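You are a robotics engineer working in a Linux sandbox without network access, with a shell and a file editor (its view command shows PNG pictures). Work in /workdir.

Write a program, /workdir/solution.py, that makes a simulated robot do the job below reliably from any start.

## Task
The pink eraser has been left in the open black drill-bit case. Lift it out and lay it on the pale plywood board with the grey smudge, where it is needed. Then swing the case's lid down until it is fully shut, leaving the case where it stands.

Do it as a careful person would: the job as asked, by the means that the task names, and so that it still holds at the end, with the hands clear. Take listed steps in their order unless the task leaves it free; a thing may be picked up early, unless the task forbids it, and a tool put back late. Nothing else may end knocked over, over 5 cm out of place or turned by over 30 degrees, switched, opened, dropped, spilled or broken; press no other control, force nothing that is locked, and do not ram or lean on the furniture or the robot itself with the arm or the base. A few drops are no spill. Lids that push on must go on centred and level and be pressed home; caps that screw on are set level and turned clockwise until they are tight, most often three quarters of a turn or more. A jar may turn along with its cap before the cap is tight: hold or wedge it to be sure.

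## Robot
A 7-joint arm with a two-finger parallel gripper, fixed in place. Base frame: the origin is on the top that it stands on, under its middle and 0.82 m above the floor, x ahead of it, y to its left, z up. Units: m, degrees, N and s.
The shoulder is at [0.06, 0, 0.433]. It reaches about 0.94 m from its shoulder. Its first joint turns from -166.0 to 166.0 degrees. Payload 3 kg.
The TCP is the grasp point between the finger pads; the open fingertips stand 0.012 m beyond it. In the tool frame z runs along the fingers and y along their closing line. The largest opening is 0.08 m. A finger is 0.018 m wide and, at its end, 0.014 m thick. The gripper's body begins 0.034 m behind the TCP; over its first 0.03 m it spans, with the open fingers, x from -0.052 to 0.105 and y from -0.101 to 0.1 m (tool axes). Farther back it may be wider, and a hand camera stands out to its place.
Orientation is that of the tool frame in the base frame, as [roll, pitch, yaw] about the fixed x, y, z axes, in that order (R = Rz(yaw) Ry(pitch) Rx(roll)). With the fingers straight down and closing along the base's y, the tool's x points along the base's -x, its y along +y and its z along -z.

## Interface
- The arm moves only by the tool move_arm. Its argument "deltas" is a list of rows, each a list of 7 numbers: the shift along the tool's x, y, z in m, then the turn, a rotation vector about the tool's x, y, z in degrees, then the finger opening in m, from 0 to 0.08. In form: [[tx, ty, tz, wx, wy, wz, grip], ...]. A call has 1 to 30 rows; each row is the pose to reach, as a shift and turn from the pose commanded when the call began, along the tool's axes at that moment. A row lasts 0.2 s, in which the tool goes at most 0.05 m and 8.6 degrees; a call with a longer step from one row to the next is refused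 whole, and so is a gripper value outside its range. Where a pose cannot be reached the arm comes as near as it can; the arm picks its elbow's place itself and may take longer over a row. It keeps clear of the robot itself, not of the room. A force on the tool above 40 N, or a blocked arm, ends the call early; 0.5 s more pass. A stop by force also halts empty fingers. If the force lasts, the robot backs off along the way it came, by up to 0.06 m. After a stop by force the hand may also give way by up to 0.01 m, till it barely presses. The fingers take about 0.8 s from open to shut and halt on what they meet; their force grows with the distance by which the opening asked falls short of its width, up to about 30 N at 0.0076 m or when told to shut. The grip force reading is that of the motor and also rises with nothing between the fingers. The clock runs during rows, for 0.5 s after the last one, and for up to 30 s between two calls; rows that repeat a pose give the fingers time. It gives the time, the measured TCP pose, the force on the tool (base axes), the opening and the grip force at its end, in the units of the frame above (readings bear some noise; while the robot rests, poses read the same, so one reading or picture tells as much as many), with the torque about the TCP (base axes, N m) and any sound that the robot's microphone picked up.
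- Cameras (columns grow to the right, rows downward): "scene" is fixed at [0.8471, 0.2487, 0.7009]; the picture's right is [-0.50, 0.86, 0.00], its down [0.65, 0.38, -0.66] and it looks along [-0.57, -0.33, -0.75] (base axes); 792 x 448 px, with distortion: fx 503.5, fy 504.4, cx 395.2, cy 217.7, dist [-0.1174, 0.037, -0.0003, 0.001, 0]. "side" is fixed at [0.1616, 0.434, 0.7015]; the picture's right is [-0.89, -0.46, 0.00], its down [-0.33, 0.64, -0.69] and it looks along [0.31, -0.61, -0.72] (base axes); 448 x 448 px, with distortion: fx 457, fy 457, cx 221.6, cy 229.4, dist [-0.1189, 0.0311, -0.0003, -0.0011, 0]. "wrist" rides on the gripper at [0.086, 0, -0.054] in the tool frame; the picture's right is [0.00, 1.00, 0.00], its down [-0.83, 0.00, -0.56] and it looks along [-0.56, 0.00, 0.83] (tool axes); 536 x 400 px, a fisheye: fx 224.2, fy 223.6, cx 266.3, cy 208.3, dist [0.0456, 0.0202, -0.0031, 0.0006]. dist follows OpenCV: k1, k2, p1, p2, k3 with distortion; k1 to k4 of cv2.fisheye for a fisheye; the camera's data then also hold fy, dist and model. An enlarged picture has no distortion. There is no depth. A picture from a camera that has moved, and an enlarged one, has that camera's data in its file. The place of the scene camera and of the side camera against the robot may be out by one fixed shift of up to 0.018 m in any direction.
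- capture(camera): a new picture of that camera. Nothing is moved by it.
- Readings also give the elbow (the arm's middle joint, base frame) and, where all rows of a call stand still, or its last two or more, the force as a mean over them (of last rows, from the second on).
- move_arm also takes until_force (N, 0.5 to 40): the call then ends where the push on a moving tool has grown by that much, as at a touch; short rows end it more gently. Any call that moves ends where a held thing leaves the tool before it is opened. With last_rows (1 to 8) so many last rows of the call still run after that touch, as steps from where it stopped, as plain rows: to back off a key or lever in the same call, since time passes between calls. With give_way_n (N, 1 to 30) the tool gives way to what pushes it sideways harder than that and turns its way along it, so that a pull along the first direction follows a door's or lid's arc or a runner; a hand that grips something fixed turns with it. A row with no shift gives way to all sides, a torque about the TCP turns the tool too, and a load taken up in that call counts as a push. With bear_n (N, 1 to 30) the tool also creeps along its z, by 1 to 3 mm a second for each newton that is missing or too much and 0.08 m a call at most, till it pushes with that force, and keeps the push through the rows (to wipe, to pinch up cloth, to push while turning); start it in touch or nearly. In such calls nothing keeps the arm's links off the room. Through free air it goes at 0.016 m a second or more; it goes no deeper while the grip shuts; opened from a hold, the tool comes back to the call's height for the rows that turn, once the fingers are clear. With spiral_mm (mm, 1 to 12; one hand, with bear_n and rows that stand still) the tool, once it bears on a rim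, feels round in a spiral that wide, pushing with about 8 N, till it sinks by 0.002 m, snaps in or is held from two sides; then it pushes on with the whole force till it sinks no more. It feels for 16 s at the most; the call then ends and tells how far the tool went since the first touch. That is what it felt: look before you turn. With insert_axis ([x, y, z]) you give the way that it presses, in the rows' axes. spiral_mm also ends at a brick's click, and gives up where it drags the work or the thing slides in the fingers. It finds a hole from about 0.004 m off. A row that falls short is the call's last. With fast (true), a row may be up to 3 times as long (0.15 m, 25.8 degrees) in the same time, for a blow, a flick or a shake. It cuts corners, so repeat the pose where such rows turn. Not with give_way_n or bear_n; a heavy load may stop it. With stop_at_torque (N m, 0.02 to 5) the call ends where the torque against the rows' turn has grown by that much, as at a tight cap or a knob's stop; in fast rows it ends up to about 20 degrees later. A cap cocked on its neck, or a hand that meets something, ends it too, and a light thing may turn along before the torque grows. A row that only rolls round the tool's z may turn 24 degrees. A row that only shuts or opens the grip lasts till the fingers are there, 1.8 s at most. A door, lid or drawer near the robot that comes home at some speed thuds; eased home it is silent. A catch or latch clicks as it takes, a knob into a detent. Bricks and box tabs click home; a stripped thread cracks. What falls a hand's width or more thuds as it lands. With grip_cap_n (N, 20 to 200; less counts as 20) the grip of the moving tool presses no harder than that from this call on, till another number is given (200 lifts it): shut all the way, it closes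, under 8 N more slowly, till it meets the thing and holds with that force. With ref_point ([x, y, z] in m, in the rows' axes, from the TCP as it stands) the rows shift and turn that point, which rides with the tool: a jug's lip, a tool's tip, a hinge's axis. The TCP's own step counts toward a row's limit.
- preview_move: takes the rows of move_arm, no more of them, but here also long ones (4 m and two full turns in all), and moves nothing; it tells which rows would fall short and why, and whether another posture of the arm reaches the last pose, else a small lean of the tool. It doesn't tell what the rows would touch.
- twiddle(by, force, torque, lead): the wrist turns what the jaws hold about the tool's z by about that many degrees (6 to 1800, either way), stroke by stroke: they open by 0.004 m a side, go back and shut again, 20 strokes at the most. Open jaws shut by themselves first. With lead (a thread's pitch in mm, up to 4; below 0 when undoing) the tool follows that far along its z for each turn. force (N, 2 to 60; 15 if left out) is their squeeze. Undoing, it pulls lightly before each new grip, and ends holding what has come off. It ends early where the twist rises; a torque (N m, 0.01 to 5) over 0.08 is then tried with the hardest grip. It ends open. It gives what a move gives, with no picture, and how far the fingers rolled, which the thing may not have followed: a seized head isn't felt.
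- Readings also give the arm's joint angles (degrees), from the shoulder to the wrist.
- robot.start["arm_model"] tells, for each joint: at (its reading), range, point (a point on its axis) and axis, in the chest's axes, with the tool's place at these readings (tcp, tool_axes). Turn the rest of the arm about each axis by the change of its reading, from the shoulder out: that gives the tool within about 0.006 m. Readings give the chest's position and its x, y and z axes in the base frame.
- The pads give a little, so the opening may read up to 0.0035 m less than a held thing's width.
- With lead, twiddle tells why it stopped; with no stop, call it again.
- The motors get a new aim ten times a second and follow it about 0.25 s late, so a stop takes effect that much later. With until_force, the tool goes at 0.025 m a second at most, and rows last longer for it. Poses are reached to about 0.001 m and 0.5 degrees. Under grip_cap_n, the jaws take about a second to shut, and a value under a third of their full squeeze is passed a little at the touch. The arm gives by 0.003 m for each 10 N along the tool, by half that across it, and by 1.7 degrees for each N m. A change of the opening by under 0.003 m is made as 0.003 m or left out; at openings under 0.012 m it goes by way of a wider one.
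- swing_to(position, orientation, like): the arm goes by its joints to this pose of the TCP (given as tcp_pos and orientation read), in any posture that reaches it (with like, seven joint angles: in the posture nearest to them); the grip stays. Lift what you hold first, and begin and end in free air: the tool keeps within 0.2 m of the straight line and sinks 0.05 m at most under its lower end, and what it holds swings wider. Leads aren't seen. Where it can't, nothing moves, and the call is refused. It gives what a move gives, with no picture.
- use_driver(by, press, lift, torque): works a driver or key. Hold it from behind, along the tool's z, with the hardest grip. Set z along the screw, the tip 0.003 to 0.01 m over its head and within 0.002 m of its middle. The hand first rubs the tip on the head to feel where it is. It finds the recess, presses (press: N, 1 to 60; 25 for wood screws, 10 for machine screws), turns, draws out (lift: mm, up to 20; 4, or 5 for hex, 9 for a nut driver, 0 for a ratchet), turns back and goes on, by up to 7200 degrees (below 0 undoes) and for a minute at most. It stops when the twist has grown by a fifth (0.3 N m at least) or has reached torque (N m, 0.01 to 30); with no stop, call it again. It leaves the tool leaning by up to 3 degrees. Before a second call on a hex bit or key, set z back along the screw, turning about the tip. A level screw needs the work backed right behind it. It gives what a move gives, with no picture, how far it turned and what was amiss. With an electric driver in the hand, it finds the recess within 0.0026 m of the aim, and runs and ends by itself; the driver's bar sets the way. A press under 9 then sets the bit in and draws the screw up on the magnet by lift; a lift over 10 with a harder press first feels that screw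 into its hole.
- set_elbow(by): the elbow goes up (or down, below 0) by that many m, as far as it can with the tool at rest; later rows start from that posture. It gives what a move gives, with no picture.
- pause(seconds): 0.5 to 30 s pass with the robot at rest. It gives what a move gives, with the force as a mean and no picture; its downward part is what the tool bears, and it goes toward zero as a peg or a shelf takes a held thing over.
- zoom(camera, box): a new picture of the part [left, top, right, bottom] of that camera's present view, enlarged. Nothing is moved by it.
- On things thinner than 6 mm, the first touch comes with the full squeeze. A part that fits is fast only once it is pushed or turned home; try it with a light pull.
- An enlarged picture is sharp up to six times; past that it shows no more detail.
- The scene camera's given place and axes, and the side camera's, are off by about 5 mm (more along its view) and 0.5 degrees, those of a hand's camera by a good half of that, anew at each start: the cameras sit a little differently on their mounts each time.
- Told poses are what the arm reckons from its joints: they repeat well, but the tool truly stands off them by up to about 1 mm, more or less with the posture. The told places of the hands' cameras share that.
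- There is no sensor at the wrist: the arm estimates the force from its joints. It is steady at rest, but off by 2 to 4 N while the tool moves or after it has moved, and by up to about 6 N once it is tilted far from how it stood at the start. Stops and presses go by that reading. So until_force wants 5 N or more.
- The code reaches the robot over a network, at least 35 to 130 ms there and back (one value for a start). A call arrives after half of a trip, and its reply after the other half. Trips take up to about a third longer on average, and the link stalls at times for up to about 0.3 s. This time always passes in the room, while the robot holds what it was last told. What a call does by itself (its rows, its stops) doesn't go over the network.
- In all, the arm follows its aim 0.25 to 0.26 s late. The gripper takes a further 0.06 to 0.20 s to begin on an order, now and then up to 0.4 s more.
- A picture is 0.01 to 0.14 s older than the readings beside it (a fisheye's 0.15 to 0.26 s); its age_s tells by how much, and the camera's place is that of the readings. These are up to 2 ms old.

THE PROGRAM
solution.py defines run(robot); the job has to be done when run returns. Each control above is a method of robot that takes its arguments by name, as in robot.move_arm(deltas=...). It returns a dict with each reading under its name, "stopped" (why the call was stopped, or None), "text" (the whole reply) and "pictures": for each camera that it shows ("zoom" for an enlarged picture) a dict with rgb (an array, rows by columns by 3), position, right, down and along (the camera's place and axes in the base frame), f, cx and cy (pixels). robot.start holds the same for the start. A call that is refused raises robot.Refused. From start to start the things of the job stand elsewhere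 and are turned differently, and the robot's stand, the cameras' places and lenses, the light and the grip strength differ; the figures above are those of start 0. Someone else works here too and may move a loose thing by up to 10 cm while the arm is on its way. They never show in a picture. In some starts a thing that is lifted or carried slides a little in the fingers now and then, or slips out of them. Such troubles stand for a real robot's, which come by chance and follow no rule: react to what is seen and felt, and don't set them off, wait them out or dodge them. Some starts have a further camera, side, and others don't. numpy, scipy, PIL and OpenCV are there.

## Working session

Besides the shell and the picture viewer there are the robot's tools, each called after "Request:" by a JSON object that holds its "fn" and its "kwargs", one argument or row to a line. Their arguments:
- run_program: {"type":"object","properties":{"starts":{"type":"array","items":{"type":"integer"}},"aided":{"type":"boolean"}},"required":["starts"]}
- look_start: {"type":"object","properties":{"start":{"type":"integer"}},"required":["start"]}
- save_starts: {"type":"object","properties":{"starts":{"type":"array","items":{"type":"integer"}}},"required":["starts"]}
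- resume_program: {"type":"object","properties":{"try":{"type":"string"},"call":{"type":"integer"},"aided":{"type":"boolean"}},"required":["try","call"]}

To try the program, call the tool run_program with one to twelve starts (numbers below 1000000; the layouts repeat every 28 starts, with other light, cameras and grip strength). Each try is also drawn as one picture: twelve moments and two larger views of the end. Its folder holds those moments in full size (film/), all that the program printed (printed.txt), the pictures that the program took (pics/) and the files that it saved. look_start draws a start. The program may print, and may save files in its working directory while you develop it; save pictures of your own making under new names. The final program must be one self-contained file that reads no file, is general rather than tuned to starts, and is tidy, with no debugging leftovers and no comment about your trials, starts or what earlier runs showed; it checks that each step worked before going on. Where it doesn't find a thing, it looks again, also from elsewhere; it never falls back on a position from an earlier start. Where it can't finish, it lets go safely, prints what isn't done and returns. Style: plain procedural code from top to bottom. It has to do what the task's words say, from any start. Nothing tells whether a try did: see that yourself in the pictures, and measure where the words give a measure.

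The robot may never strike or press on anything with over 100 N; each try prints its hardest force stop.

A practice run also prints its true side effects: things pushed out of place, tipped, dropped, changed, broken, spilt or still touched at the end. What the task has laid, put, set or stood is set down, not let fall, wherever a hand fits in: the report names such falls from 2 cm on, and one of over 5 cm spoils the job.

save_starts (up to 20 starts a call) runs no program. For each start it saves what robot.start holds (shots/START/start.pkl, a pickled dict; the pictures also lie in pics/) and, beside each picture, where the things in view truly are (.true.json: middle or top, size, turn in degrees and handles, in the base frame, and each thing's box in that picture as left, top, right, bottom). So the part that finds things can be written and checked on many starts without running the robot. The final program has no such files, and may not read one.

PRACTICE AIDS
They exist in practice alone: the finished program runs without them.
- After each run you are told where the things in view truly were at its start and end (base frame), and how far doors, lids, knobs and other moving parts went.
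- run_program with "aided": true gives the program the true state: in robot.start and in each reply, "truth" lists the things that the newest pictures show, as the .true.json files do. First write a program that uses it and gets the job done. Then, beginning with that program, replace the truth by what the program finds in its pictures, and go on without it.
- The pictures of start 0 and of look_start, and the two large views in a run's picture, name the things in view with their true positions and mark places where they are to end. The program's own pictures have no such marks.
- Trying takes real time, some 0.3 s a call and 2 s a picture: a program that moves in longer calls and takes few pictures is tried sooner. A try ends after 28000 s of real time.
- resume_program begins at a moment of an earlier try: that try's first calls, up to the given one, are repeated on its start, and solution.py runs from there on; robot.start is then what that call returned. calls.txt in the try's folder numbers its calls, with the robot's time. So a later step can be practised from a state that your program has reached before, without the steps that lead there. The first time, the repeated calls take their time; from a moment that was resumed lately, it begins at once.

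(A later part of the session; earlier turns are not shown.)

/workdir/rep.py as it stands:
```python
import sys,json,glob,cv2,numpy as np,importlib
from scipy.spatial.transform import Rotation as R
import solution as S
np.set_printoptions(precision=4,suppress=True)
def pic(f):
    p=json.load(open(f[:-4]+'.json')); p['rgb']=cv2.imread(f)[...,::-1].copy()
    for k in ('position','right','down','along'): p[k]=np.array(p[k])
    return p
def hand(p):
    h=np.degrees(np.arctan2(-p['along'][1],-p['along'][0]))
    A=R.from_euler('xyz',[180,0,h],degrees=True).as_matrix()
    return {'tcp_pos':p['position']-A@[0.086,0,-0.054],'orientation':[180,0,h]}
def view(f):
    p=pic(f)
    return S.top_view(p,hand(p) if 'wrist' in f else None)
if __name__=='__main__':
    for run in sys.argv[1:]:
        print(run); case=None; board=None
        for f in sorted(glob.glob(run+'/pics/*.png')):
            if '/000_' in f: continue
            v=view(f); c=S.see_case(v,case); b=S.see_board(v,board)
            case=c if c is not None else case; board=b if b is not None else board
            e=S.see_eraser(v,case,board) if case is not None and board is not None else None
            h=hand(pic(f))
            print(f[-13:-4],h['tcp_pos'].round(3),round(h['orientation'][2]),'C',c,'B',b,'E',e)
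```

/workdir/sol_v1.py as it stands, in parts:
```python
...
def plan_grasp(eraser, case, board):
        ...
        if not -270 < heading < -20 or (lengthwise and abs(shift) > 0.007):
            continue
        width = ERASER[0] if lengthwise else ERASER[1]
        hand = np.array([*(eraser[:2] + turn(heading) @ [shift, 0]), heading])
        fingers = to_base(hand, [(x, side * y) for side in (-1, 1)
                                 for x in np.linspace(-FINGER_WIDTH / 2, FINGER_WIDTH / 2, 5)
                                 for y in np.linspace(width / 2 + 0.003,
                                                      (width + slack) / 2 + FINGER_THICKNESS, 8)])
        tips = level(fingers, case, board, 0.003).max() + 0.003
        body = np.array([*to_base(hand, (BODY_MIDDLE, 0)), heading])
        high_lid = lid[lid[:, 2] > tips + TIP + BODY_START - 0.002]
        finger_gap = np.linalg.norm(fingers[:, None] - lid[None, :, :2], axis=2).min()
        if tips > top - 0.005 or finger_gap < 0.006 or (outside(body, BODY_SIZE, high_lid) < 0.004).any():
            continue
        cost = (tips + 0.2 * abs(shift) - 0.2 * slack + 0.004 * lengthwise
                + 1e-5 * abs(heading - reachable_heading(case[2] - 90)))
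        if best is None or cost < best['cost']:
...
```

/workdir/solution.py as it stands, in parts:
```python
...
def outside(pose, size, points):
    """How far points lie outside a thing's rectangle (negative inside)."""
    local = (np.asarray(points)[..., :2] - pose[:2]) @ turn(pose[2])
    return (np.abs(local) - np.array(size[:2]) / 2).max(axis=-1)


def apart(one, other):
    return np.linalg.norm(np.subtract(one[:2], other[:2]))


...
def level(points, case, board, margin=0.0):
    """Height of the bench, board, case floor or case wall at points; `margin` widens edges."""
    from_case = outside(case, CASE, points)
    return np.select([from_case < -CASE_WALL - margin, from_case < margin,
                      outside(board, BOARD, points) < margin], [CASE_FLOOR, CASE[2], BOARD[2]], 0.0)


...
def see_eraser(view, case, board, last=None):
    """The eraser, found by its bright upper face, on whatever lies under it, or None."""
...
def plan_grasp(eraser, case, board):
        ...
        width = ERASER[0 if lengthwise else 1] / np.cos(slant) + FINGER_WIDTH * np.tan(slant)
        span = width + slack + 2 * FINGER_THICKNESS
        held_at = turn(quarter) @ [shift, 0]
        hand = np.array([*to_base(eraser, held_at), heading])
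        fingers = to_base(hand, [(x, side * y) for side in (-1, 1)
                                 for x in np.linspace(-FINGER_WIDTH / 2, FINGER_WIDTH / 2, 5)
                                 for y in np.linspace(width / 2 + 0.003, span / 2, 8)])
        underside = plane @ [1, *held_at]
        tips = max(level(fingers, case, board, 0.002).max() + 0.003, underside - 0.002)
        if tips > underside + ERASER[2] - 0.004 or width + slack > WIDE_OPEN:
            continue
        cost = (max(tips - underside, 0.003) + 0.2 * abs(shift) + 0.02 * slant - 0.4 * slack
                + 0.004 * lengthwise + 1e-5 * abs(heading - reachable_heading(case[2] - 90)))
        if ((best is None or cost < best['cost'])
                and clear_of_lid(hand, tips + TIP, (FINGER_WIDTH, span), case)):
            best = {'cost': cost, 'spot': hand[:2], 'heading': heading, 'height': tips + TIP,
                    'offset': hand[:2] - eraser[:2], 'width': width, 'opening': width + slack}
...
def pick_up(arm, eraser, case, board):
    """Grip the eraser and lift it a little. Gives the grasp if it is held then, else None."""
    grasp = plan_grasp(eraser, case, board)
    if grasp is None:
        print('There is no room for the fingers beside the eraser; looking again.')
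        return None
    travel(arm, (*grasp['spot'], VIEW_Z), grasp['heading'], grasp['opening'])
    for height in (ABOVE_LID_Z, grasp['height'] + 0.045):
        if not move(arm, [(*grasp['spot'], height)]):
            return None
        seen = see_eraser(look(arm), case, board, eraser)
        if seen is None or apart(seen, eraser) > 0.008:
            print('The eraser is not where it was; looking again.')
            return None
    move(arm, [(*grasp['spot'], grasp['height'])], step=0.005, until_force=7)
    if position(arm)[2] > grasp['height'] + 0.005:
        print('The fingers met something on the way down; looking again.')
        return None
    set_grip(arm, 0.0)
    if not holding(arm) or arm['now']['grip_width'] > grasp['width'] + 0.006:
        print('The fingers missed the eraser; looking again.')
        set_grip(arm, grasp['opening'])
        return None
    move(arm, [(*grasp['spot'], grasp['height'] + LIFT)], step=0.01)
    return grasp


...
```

Request:
{"fn": "run_program", "kwargs": {
  "starts": [4,6,8]
}}

```text
start 4: the program ran to its end; ended at 156 s after 134 calls; force stops 0; side effects: none; picture: runs/010_start4/film.png
truly, at the start (base frame, m): pink eraser middle [0.5, 0.05, 0.011], turned 90.0 degrees; plywood layout board middle [0.7, 0.08, 0.006], turned 90.0 degrees; bit case lid middle [0.5, 0.102, 0.049], turned to 120.2 degrees (shut 0.0, open 120.0); drill bit case middle [0.5, 0.05, 0.01], turned 0.0 degrees; tall pine block middle [0.318, 0.396, 0.076], turned 90.0 degrees; tall pine block middle [0.358, 0.357, 0.076], turned 90.0 degrees; tall pine block middle [0.278, 0.319, 0.076], turned 90.0 degrees; tall pine block middle [0.397, 0.395, 0.076], turned 90.0 degrees; tall pine block middle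 [0.238, 0.357, 0.076], turned 90.0 degrees; medium pine block middle [0.278, 0.357, 0.051], turned 90.0 degrees; medium pine block middle [0.318, 0.319, 0.051], turned 90.0 degrees; tall pine block middle [0.198, 0.357, 0.076], turned 90.0 degrees; medium pine block middle [0.238, 0.396, 0.051], turned 90.0 degrees; medium pine block middle [0.358, 0.319, 0.051], turned 90.0 degrees; medium pine block middle [0.397, 0.357, 0.051], turned 90.0 degrees; tall pine block middle [0.437, 0.319, 0.076], turned 90.0 degrees
truly, at the end (base frame, m): pink eraser middle [0.703, 0.08, 0.019], turned 90.0 degrees; plywood layout board middle [0.702, 0.08, 0.006], turned 90.0 degrees; bit case lid middle [0.5, 0.046, 0.022], turned to -0.0 degrees (shut 0.0, open 120.0); drill bit case middle [0.5, 0.048, 0.01], turned -1.0 degrees; tall pine block middle [0.557, 0.319, 0.076], turned 90.0 degrees; tall pine block middle [0.437, 0.319, 0.076], turned 90.0 degrees; medium pine block middle [0.517, 0.319, 0.051], turned 90.0 degrees; short pine block middle [0.477, 0.319, 0.025], turned 90.0 degrees; medium pine block middle [0.596, 0.319, 0.051], turned 90.0 degrees; medium pine block middle [0.397, 0.319, 0.051], turned 90.0 degrees; tall pine block middle [0.477, 0.357, 0.076], turned 90.0 degrees; medium pine block middle [0.636, 0.319, 0.051], turned 90.0 degrees; tall pine block middle [0.557, 0.357, 0.076], turned 90.0 degrees; medium pine block middle [0.358, 0.319, 0.051], turned 90.0 degrees; medium pine block middle [0.437, 0.357, 0.051], turned 90.0 degrees; medium pine block middle [0.397, 0.357, 0.051], turned 90.0 degrees
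truly, parts that move: bit case lid turns from 0 (shut) to 120 (open) degrees: 120.2 at the start, -0 to 120.2 on the way, -0 at the end
  eraser [-0.2 -0.9] 90 foot [ 4. -0. -0.] {'h': 0.019, 'hd': -90, 'off': array([ 0., -3.]), 'w': 0.024, 'op': 0.046}
DROP (0, -0.06) width 0.0215
The eraser did not get to the board in the hand; picking it up again.
  eraser [ -0.2 -44.9] 92 foot [12.29  0.56 -0.  ] {'h': 0.0206, 'hd': -88, 'off': array([ 0., -3.]), 'w': 0.024, 'op': 0.046}
The eraser is not where it was; looking again.
  eraser [-91.3 -82.2] 89 foot [ 0. -0. -0.] {'h': 0.015, 'hd': -91, 'off': array([0., 0.]), 'w': 0.024, 'op': 0.046}
DROP (0.0975, -0.07) width 0.0215
The eraser did not get to the board in the hand; picking it up again.
  eraser [ 98.9 -69.1] 89 foot [ 0. -0. -0.] {'h': 0.015, 'hd': -91, 'off': array([ -0., -15.]), 'w': 0.024, 'op': 0.046}
DROP (0.116, -0.07) width 0.0215
The eraser did not get to the board in the hand; picking it up again.
  eraser [117.4 -70.5] 92 foot [ 0. -0. -0.] {'h': 0.015, 'hd': -88, 'off': array([  1., -15.]), 'w': 0.024, 'op': 0.046}
DROP (0.125, -0.07) width 0.0215
The eraser did not get to the board in the hand; picking it up again.
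  eraser [ 81.3 -70.7] 90 foot [ 0. -0. -0.] {'h': 0.015, 'hd': -90, 'off': array([0., 0.]), 'w': 0.024, 'op': 0.046}
DROP (0.133, -0.062) width 0.0215
The eraser did not get to the board in the hand; picking it up again.
  eraser [134. -60.] 91 foot [ 6.4 -0.  -0.7] {'h': 0.027, 'hd': -89, 'off': array([0., 0.]), 'w': 0.024, 'op': 0.046}
DROP (0.124, -0.055) width 0.0217
The eraser did not get to the board in the hand; picking it up again.
  eraser [ 92.6 -56.7] 90 foot [ 0. -0. -0.] {'h': 0.015, 'hd': -90, 'off': array([0., 0.]), 'w': 0.024, 'op': 0.036}
The eraser lies on the board and the case is shut.

start 6: the program ran to its end; ended at 134 s after 105 calls; force stops 0; side effects: none; picture: runs/010_start6/film.png
truly, at the start (base frame, m): pink eraser middle [0.45, 0.0, 0.011], turned 90.0 degrees; plywood layout board middle [0.65, 0.03, 0.006], turned 90.0 degrees; bit case lid middle [0.45, 0.052, 0.049], turned to 120.2 degrees (shut 0.0, open 120.0); drill bit case middle [0.45, 0.0, 0.01], turned 0.0 degrees
truly, at the end (base frame, m): pink eraser middle [0.652, 0.041, 0.019], turned 91.0 degrees; plywood layout board middle [0.65, 0.03, 0.006], turned 90.0 degrees; bit case lid middle [0.447, -0.003, 0.022], turned to -0.0 degrees (shut 0.0, open 120.0); drill bit case middle [0.447, -0.001, 0.01], turned -1.0 degrees; tall pine block middle [0.506, 0.269, 0.076], turned 90.0 degrees; tall pine block middle [0.387, 0.269, 0.076], turned 90.0 degrees; medium pine block middle [0.467, 0.269, 0.051], turned 90.0 degrees; short pine block middle [0.427, 0.269, 0.025], turned 90.0 degrees; medium pine block middle [0.546, 0.269, 0.051], turned 90.0 degrees; medium pine block middle [0.347, 0.269, 0.051], turned 90.0 degrees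; tall pine block middle [0.427, 0.308, 0.076], turned 90.0 degrees; tall pine block middle [0.506, 0.308, 0.076], turned 90.0 degrees; medium pine block middle [0.586, 0.269, 0.051], turned 90.0 degrees; medium pine block middle [0.307, 0.269, 0.051], turned 90.0 degrees; medium pine block middle [0.387, 0.308, 0.051], turned 90.0 degrees; medium pine block middle [0.347, 0.308, 0.051], turned 90.0 degrees
truly, parts that move: bit case lid turns from 0 (shut) to 120 (open) degrees: 120.2 at the start, -0 to 120.9 on the way, -0 at the end
  eraser [-0.3 -1.2] 89 foot [ 4. -0. -0.] {'h': 0.019, 'hd': -91, 'off': array([-0., -3.]), 'w': 0.024, 'op': 0.046}
DROP (0, -0.008) width 0.0214
The eraser did not get to the board in the hand; picking it up again.
  eraser [ 0.3 -6.4] 90 foot [ 4. -0. -0.] {'h': 0.019, 'hd': -90, 'off': array([0., 0.]), 'w': 0.024, 'op': 0.046}
DROP (0, -0.02) width 0.0219
The eraser did not get to the board in the hand; picking it up again.
  eraser [  0.8 -21.2] 90 foot [14.31 -0.47 -0.  ] {'h': 0.0229, 'hd': -90, 'off': array([-0.,  3.]), 'w': 0.024, 'op': 0.046}
DROP (0, -0.03) width 0.0216
The eraser did not get to the board in the hand; picking it up again.
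  eraser [  0.4 -20.8] 90 foot [14.31 -0.47 -0.  ] {'h': 0.0229, 'hd': -90, 'off': array([-0.,  3.]), 'w': 0.024, 'op': 0.046}
DROP (0, -0.04) width 0.0216
The eraser did not get to the board in the hand; picking it up again.
  eraser [  5.3 -47.9] 82 foot [11.4   0.48  0.12] {'h': 0.02, 'hd': -98, 'off': array([-0., -3.]), 'w': 0.024, 'op': 0.046}
DROP (0, -0.05) width 0.0221
The eraser did not get to the board in the hand; picking it up again.
  eraser [  5.  -43.9] 91 foot [12.29  0.56 -0.  ] {'h': 0.0206, 'hd': -89, 'off': array([ 0., -3.]), 'w': 0.024, 'op': 0.046}
The eraser lies on the board and the case is shut.

start 8: the program ran to its end; ended at 194 s after 165 calls; force stops 0; side effects: none; picture: runs/010_start8/film.png
truly, at the start (base frame, m): pink eraser middle [0.4, 0.0, 0.011], turned 90.0 degrees; plywood layout board middle [0.6, 0.03, 0.006], turned 90.0 degrees; bit case lid middle [0.4, 0.052, 0.049], turned to 120.2 degrees (shut 0.0, open 120.0); drill bit case middle [0.4, 0.0, 0.01], turned 0.0 degrees; tall pine block middle [0.456, 0.269, 0.076], turned 90.0 degrees; medium pine block middle [0.496, 0.269, 0.051], turned 90.0 degrees; medium pine block middle [0.536, 0.269, 0.051], turned 90.0 degrees; medium pine block middle [0.417, 0.269, 0.051], turned 90.0 degrees; tall pine block middle [0.337, 0.269, 0.076], turned 90.0 degrees; tall pine block middle [0.456, 0.308, 0.076], turned 90.0 degrees; medium pine block middle [0.616, 0.269, 0.051], turned 90.0 degrees; tall pine block middle [0.655, 0.269, 0.076], turned 90.0 degrees; short pine block middle [0.576, 0.269, 0.025], turned 90.0 degrees; tall pine block middle [0.576, 0.308, 0.076], turned 90.0 degrees; short pine block middle [0.377, 0.269, 0.025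], turned 90.0 degrees; tall pine block middle [0.377, 0.307, 0.076], turned 90.0 degrees
truly, at the end (base frame, m): pink eraser middle [0.599, 0.031, 0.019], turned 95.0 degrees; plywood layout board middle [0.6, 0.03, 0.006], turned 90.0 degrees; bit case lid middle [0.396, -0.002, 0.022], turned to -0.0 degrees (shut 0.0, open 120.0); drill bit case middle [0.396, 0.0, 0.01], turned 0.0 degrees; tall pine block middle [0.337, 0.269, 0.076], turned 90.0 degrees; tall pine block middle [0.456, 0.269, 0.076], turned 90.0 degrees; medium pine block middle [0.417, 0.269, 0.051], turned 90.0 degrees; short pine block middle [0.377, 0.269, 0.025], turned 90.0 degrees; medium pine block middle [0.297, 0.269, 0.051], turned 90.0 degrees; medium pine block middle [0.496, 0.269, 0.051], turned 90.0 degrees; tall pine block middle [0.377, 0.307, 0.076], turned 90.0 degrees; medium pine block middle [0.257, 0.269, 0.051], turned 90.0 degrees; tall pine block middle [0.456, 0.308, 0.076], turned 90.0 degrees; medium pine block middle [0.536, 0.269, 0.051], turned 90.0 degrees; medium pine block middle [0.337, 0.308, 0.051], turned 90.0 degrees; short pine block middle [0.417, 0.308, 0.025], turned 90.0 degrees
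truly, parts that move: bit case lid turns from 0 (shut) to 120 (open) degrees: 120.2 at the start, -0 to 120.8 on the way, -0 at the end
  eraser [-0.3 -0.9] 90 foot [ 4. -0. -0.] {'h': 0.019, 'hd': -90, 'off': array([ 0., -3.]), 'w': 0.024, 'op': 0.046}
DROP (0, -0.008) width 0.021
The eraser did not get to the board in the hand; picking it up again.
  eraser [-1.6 -6.8] 90 foot [ 4. -0. -0.] {'h': 0.019, 'hd': -90, 'off': array([0., 0.]), 'w': 0.024, 'op': 0.046}
DROP (0, -0.02) width 0.0212
The eraser did not get to the board in the hand; picking it up again.
  eraser [  2. -21.] 90 foot [14.31 -0.47 -0.  ] {'h': 0.0229, 'hd': -90, 'off': array([0., 3.]), 'w': 0.024, 'op': 0.046}
The eraser is not where it was; looking again.
  eraser [  2.2 -21.4] 90 foot [14.31 -0.47 -0.  ] {'h': 0.0229, 'hd': -90, 'off': array([-0.,  3.]), 'w': 0.024, 'op': 0.046}
The eraser is not where it was; looking again.
  eraser [  2.2 -21. ] 90 foot [14.31 -0.47 -0.  ] {'h': 0.0229, 'hd': -90, 'off': array([-0.,  3.]), 'w': 0.024, 'op': 0.046}
DROP (0, -0.03) width 0.0214
The eraser did not get to the board in the hand; picking it up again.
  eraser [  1.6 -21. ] 94 foot [14.31 -0.47 -0.  ] {'h': 0.0215, 'hd': -86, 'off': array([-0.,  6.]), 'w': 0.024, 'op': 0.046}
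The eraser is not where it was; looking again.
  eraser [  1.4 -20.9] 94 foot [14.31 -0.47 -0.  ] {'h': 0.0215, 'hd': -86, 'off': array([-0.,  6.]), 'w': 0.024, 'op': 0.046}
DROP (0, -0.04) width 0.0212
The eraser did not get to the board in the hand; picking it up again.
  eraser [  5.5 -47.5] 100 foot [11.4   0.48 -0.12] {'h': 0.0185, 'hd': -80, 'off': array([ 1., -6.]), 'w': 0.024, 'op': 0.046}
The eraser is not where it was; looking again.
  eraser [  4.9 -44.6] 99 foot [12.29  0.56 -0.  ] {'h': 0.0189, 'hd': -81, 'off': array([ 1., -6.]), 'w': 0.024, 'op': 0.046}
The fingers met something on the way down; looking again.
  eraser [  4.5 -46.2] 97 foot [11.61  0.53 -0.  ] {'h': 0.02, 'hd': -83, 'off': array([ 0., -3.]), 'w': 0.024, 'op': 0.046}
DROP (0, -0.05) width 0.0214
The eraser did not get to the board in the hand; picking it up again.
  eraser [ -1.7 -45.8] 94 foot [11.61  0.53 -0.  ] {'h': 0.02, 'hd': -86, 'off': array([ 0., -3.]), 'w': 0.024, 'op': 0.046}
The eraser did not get to the board in the hand; picking it up again.
  eraser [205.2  35.3] 95 foot [12. -0. -0.] {'h': 0.027, 'hd': -85, 'off': array([0., 0.]), 'w': 0.024, 'op': 0.046}
The eraser lies on the board and the case is shut.
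```

```bash
cd /workdir; cp sol_v2.py solution.py; export OMP_NUM_THREADS=1 OPENBLAS_NUM_THREADS=1; cat > tl.py <<'EOF'
import sys,glob,numpy as np
import solution as S
from rep import pic,hand,view
run=sys.argv[1]; cx,cy=map(float,sys.argv[2:4])
case=np.array([cx,cy,0,121]); board=np.array([cx+.2,cy+.03,90]); last=None
orig=S.best_of
def bo(fits,least,last=None):
    global F; F=fits; return orig(fits,least,last)
S.best_of=bo
for f in sorted(glob.glob(run+'/pics/*wrist.png'))[int(sys.argv[4]):int(sys.argv[5])]:
    h=hand(pic(f)); e=S.see_eraser(view(f),case,board,last)
    if e is not None: last=e
    print(f[-13:-10],h['tcp_pos'].round(3),None if e is None else np.r_[(e[:2]-case[:2])*1000,e[2]].round(1),[(round(float(a),2),round(float(b),2)) for a,b,_ in F])
EOF
python3 tl.py runs/010_start8 0.398 0.0 10 42
```

```text
031 [ 0.396 -0.006  0.109] [-2.2 -2.8 90.7] [(0.86, 1.0), (0.59, 1.0)]
033 [ 0.397 -0.005  0.065] [-1.8 -3.7 90.4] [(0.96, 0.86), (0.61, 1.0)]
043 [0.399 0.021 0.161] [ -0.4 -16.4  89.8] [(0.98, 1.0), (0.58, 1.0)]
046 [ 0.398 -0.017  0.11 ] [ -0.2 -22.8  90.6] [(0.89, 1.0), (0.56, 1.0)]
049 [ 0.398 -0.016  0.068] [  0.  -26.4  90.3] [(0.78, 1.0), (0.63, 0.67)]
052 [0.397 0.021 0.159] [ -0.3 -16.7  90. ] [(0.98, 1.0), (0.58, 1.0)]
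056 [ 0.399 -0.016  0.111] [ -0.4 -21.3  90.6] [(0.89, 1.0), (0.55, 1.0)]
058 [ 0.399 -0.016  0.069] [  0.2 -25.5  91.3] [(0.82, 1.0), (0.44, 1.0)]
062 [0.397 0.021 0.16 ] [ -0.6 -16.5  90.4] [(0.98, 1.0), (0.58, 1.0)]
065 [ 0.399 -0.017  0.11 ] [ -0.5 -23.7  90.5] [(0.87, 1.0), (0.55, 1.0)]
068 [ 0.398 -0.016  0.069] [  0.  -26.3  90.6] [(0.79, 1.0), (0.62, 0.67)]
077 [0.397 0.021 0.16 ] [ -1.7 -16.1  94.1] [(0.98, 1.0), (0.58, 1.0)]
081 [ 0.397 -0.013  0.11 ] [ -0.9 -22.5  94.4] [(0.88, 1.0), (0.54, 1.0)]
083 [ 0.397 -0.013  0.068] [ -0.8 -26.1  95.1] [(0.79, 1.0), (0.45, 1.0)]
087 [0.396 0.022 0.16 ] [ -2.  -16.4  94.1] [(0.97, 1.0), (0.57, 1.0)]
090 [ 0.397 -0.014  0.111] [ -1.3 -22.2  94.3] [(0.87, 1.0), (0.54, 1.0)]
092 [ 0.396 -0.012  0.067] [ -1.1 -24.4  94.5] [(0.82, 1.0), (0.45, 1.0)]
102 [0.396 0.021 0.16 ] [  0.3 -40.6  99.4] [(0.88, 1.0), (0.53, 1.0)]
104 [ 0.399 -0.043  0.161] [  1.  -41.9  99.4] [(0.88, 1.0), (0.53, 1.0)]
108 [ 0.401 -0.052  0.11 ] [  0.6 -43.1 100.1] [(0.91, 1.0), (0.42, 1.0)]
110 [ 0.402 -0.052  0.064] None [(0.98, 0.29), (0.56, 0.64)]
113 [0.395 0.022 0.161] [  0.3 -40.3  99.6] [(0.88, 1.0), (0.53, 1.0)]
116 [ 0.4   -0.043  0.161] [  0.8 -42.7  99.2] [(0.89, 1.0), (0.53, 1.0)]
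119 [ 0.4   -0.048  0.11 ] [  1.  -43.2 100. ] [(0.9, 1.0), (0.42, 1.0)]
121 [ 0.4   -0.047  0.065] None [(0.98, 0.35), (0.55, 0.79)]
126 [0.395 0.022 0.16 ] [  1.2 -40.4  97.9] [(0.88, 1.0), (0.53, 1.0)]
128 [ 0.401 -0.042  0.161] [  1.9 -46.9  97.6] [(0.85, 1.0), (0.53, 1.0)]
132 [ 0.401 -0.046  0.111] [  1.7 -41.3  97.8] [(0.91, 1.0), (0.43, 1.0)]
134 [ 0.401 -0.045  0.066] None [(0.98, 0.36), (0.56, 0.77)]
143 [0.395 0.024 0.16 ] [ -5.6 -40.7  94.7] [(0.89, 1.0), (0.53, 1.0)]
145 [ 0.394 -0.043  0.16 ] [ -5.1 -47.5  95.1] [(0.85, 1.0), (0.53, 1.0)]
149 [ 0.393 -0.044  0.111] [ -5.3 -43.4  94.7] [(0.91, 1.0), (0.44, 1.0)]
```

```bash
cd /workdir; python3 - <<'EOF'
s=open('sol_v2.py').read()
def rep(a,b):
    global s
    assert s.count(a)==1,(s.count(a),a)
    s=s.replace(a,b)
rep("grasp['height'] + 0.045","grasp['height'] + 0.055")
rep("if seen is None or apart(seen, eraser) > 0.008:","if seen is None or outside(eraser, (0.030, 0.012), seen) > 0:")
rep("level(fingers, case, board, 0.002)","level(fingers, case, board, 0.003)")
open('sol_v2.py','w').write(s)
EOF
cp sol_v2.py solution.py; python3 -m pyflakes solution.py 2>&1 | head; awk 'length>102' solution.py; wc -l solution.py; sed -n '/^# -* moving and looking/,/^# -* the lid/p' solution.py | sed -n '75,400p'
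```

```text
python3.13: No module named pyflakes
707 solution.py
    return top_view({**picture, 'position': picture['position'] - error}, hand)


def search(arm, see, *known):
    """Look for a thing with every camera, from here and then from other places."""
    for spot in [None, (*position(arm)[:2], TRAVEL_Z)] + LOOKOUTS:
        if spot is not None:
            travel(arm, spot)
        for camera in arm['cameras']:
            pose = see(look(arm, camera), *known)
            if pose is not None:
                return pose
    return None


def inspect_case(arm, case):
    """Measure the case from above its front. Gives the case and that view, or two Nones."""
    for _ in range(4):
        if case is None:
            break
        travel(arm, to_base(case, (0, 0.02, VIEW_Z)), case[2] - 90, WIDE_OPEN)
        view = look(arm)
        seen = see_case(view, case)
        if seen is not None and apart(seen, case) < 0.03:
            return seen, view
        case = seen if seen is not None else search(arm, see_case, case)
    return None, None


def mount_error(looks, case):
    """The camera's offset with which all looks show one and the same case, or None."""
    def gaps(unknown):
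        for heading, view, outline in looks:
            told = view['eye']
            eye = told - to_base((0, 0, heading), unknown[:3])
            points = eye[:2] + (outline - told[:2]) * eye[2] / told[2]
            yield 1000 * outline_gaps({'eye': eye}, case_shape(unknown[3:]), points)

    best = least_squares(lambda unknown: np.concatenate(list(gaps(unknown))), [0, 0, 0, *case],
                         x_scale=[0.001] * 5 + [1, 1], loss='soft_l1').x
    agree = all(np.median(np.abs(gap)) < 1.5 for gap in gaps(best))
    return best[:3] if agree and np.linalg.norm(best[:3]) < 0.025 else None


def calibrate(arm, case):
    """Find how far the wrist camera is off on its mount. Gives the case, or None.

    It looks at the case from the front, from the side and from the front again; the looks
    agree only if the case stood still meanwhile.
    """
    for _ in range(3):
        case, view = inspect_case(arm, case)
        if case is None:
            break
        looks = []
        for spot, heading in ((None, -90), ((0.02, 0), -180), ((0, 0.02), -90)):
            if spot is not None:
                travel(arm, to_base(case, (*spot, VIEW_Z)), case[2] + heading)
                view = look(arm)
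            seen = see_case(view, case)
            if seen is not None:
                outline = np.vstack([patch['outline'] for patch in dark_patches(view)])
                near = np.abs(outline_gaps(view, case_shape(seen), outline)) < 0.007
                looks.append((present_heading(arm), view, outline[near]))
        error = mount_error(looks, case) if len(looks) == 3 else None
        if error is not None:
            arm['camera_error'] = error
            break
    return case


# ---------------------------------------------------------------- the eraser

def plan_grasp(eraser, case, board):
    """The grasp that takes the eraser deepest and squarest, clear of the lid, or None."""
    plane = resting_plane(eraser, case, board)
    best = None
    for quarter, askew, shift, slack in itertools.product(
            (0, 90, 180, 270), range(-24, 25, 8), np.arange(-6, 7) * 0.003, (0.022, 0.012, 0.007)):
        lengthwise = quarter % 180 == 90
        heading = reachable_heading(eraser[2] + quarter + askew)
        if not -280 < heading < -20 or (lengthwise and (abs(shift) > 0.007 or abs(askew) > 10)):
            continue
        slant = np.radians(abs(askew))
        width = ERASER[0 if lengthwise else 1] / np.cos(slant) + FINGER_WIDTH * np.tan(slant)
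        span = width + slack + 2 * FINGER_THICKNESS
        held_at = turn(quarter) @ [shift, 0]
        hand = np.array([*to_base(eraser, held_at), heading])
        fingers = to_base(hand, [(x, side * y) for side in (-1, 1)
                                 for x in np.linspace(-FINGER_WIDTH / 2, FINGER_WIDTH / 2, 5)
                                 for y in np.linspace(width / 2 + 0.003, span / 2, 8)])
        underside = plane @ [1, *held_at]
        tips = max(level(fingers, case, board, 0.003).max() + 0.003, underside - 0.002)
        if tips > underside + ERASER[2] - 0.004 or width + slack > WIDE_OPEN:
            continue
        cost = (max(tips - underside, 0.003) + 0.2 * abs(shift) + 0.02 * slant - 0.4 * slack
                + 0.004 * lengthwise + 1e-5 * abs(heading - reachable_heading(case[2] - 90)))
        if ((best is None or cost < best['cost'])
                and clear_of_lid(hand, tips + TIP, (FINGER_WIDTH, span), case)):
            best = {'cost': cost, 'spot': hand[:2], 'heading': heading, 'height': tips + TIP,
                    'offset': hand[:2] - eraser[:2], 'width': width, 'opening': width + slack}
    return best


def pick_up(arm, eraser, case, board):
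    """Grip the eraser and lift it a little. Gives the grasp if it is held then, else None."""
    grasp = plan_grasp(eraser, case, board)
    if grasp is None:
        print('There is no room for the fingers beside the eraser; looking again.')
        return None
    travel(arm, (*grasp['spot'], VIEW_Z), grasp['heading'], grasp['opening'])
    for height in (ABOVE_LID_Z, grasp['height'] + 0.055):
        if not move(arm, [(*grasp['spot'], height)]):
            return None
        seen = see_eraser(look(arm), case, board, eraser)
        if seen is None or outside(eraser, (0.030, 0.012), seen) > 0:
            print('The eraser is not where it was; looking again.')
            return None
    move(arm, [(*grasp['spot'], grasp['height'])], step=0.005, until_force=7)
    if position(arm)[2] > grasp['height'] + 0.005:
        print('The fingers met something on the way down; looking again.')
        return None
    set_grip(arm, 0.0)
    if not holding(arm) or arm['now']['grip_width'] > grasp['width'] + 0.006:
        print('The fingers missed the eraser; looking again.')
        set_grip(arm, grasp['opening'])
        return None
    move(arm, [(*grasp['spot'], grasp['height'] + LIFT)], step=0.01)
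    return grasp


def plan_landing(grasp, case, board):
    """Where the TCP goes to lay the eraser as near the board's middle as the lid allows."""
    places = sorted(itertools.product(np.linspace(-0.06, 0.06, 13), np.linspace(-0.03, 0.03, 7)),
                    key=np.linalg.norm)
    spots = to_base(board, places) + grasp['offset']
    room = (ERASER[0], WIDE_OPEN + 2 * FINGER_THICKNESS)
    return next((spot for spot in spots
                 if clear_of_lid([*spot, grasp['heading']], BOARD[2] + TIP, room, case)), spots[0])


def carry(arm, grasp, target, case):
    """Carry the eraser low to a spot, going round the front of the case. True if still held."""
    way = [position(arm)[:2], target]
    if outside(case, CASE, np.linspace(*way, 30)).min() < 0.03:
        along = (np.array(way) - case[:2]) @ turn(case[2])[:, 0]
        along[1] = np.clip(along[1], -CASE[0] / 2 - 0.07, CASE[0] / 2 + 0.07)
        way[1:1] = to_base(case, [(u, -(CASE[1] + ERASER[0]) / 2 - 0.01) for u in along])
    height = position(arm)[2]
    room = (ERASER[0], ERASER[0] + 2 * FINGER_THICKNESS)
    ahead = [spot for a, b in zip(way, way[1:]) for spot in np.linspace(a, b, 10)[1:]]
    if not all(clear_of_lid([*spot, grasp['heading']], height, room, case) for spot in ahead):
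        height = max(height, ABOVE_LID_Z + 0.02)
        rise(arm, height)
    return (holding(arm) and move(arm, [(*spot, height) for spot in way[1:]], step=0.025)
            and holding(arm))


def lay_down(arm, grasp, case, board):
    """Set the held eraser on the board. Gives whether it did, and the board as last seen."""
    target = plan_landing(grasp, case, board)
    for _ in range(4):
        seen = search(arm, see_board, board) if carry(arm, grasp, target, case) else None
        if seen is None:
            return False, board
        board, target = seen, plan_landing(grasp, case, seen)
        if apart(target, position(arm)) < 0.012:
            break
    else:
        return False, board
    if position(arm)[2] > grasp['height'] + LIFT + 0.01:
        move(arm, [(*position(arm)[:2], grasp['height'] + LIFT)], step=0.02)
    for force in (6, 9):
        if holding(arm) and position(arm)[2] > BOARD[2] + TIP + 0.007:
            touch_down(arm, BOARD[2] + TIP - 0.003, force)
    if not holding(arm):
        return False, board
    release(arm)
    return True, board


def release(arm):
    set_grip(arm, min(WIDE_OPEN, arm['now']['grip_width'] + 0.025))


def let_go(arm):
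    """Set down anything still held, right below the hand, and lift the hand clear."""
    if holding(arm):
        touch_down(arm, TIP, 7)
        release(arm)
    rise(arm, VIEW_Z)


def lies_on_board(eraser, board):
    return outside(board, BOARD, block(eraser, ERASER, 0.0)).max() < -0.005


def check_eraser(arm, case, board):
    """Whether the eraser is seen lying on the board, and the board as now seen."""
    view = look(arm)
    seen, eraser = see_board(view, board), see_eraser(view, case, board)
    if seen is None or eraser is None:
        seen = search(arm, see_board, board)
        if seen is None:
            return False, board
        travel(arm, (*seen[:2], VIEW_Z))
        eraser = search(arm, see_eraser, case, seen)
    return eraser is not None and lies_on_board(eraser, seen), seen


def move_eraser(arm, case, board):
    """Bring the eraser onto the board, picking it up again if it slips. Gives done, case, board."""
    for _ in range(8):
        seen, view = inspect_case(arm, case)
        if seen is None:
            print('The case cannot be found.')
            break
        case = seen
        seen = see_board(view, board)
        seen = seen if seen is not None else search(arm, see_board, board)
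        if seen is None:
            print('The board cannot be found.')
            break
        board = seen
        eraser = see_eraser(view, case, board)
        if eraser is None or outside(case, CASE, eraser) > 0:
            eraser = eraser if eraser is not None else search(arm, see_eraser, case, board)
            if eraser is None:
                print('The eraser cannot be found.')
                break
            travel(arm, (*eraser[:2], VIEW_Z))
            view = look(arm)
            seen = see_board(view, board)
            board = seen if seen is not None else board
            eraser = see_eraser(view, case, board)
        grasp = pick_up(arm, eraser, case, board) if eraser is not None else None
        if grasp is None:
            let_go(arm)
            continue
        laid, board = lay_down(arm, grasp, case, board)
        let_go(arm)
        if not laid:
            print('The eraser did not get to the board in the hand; picking it up again.')
            continue
        done, board = check_eraser(arm, case, board)
        if done:
            return True, case, board
    return False, case, board


# ---------------------------------------------------------------- the lid
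```

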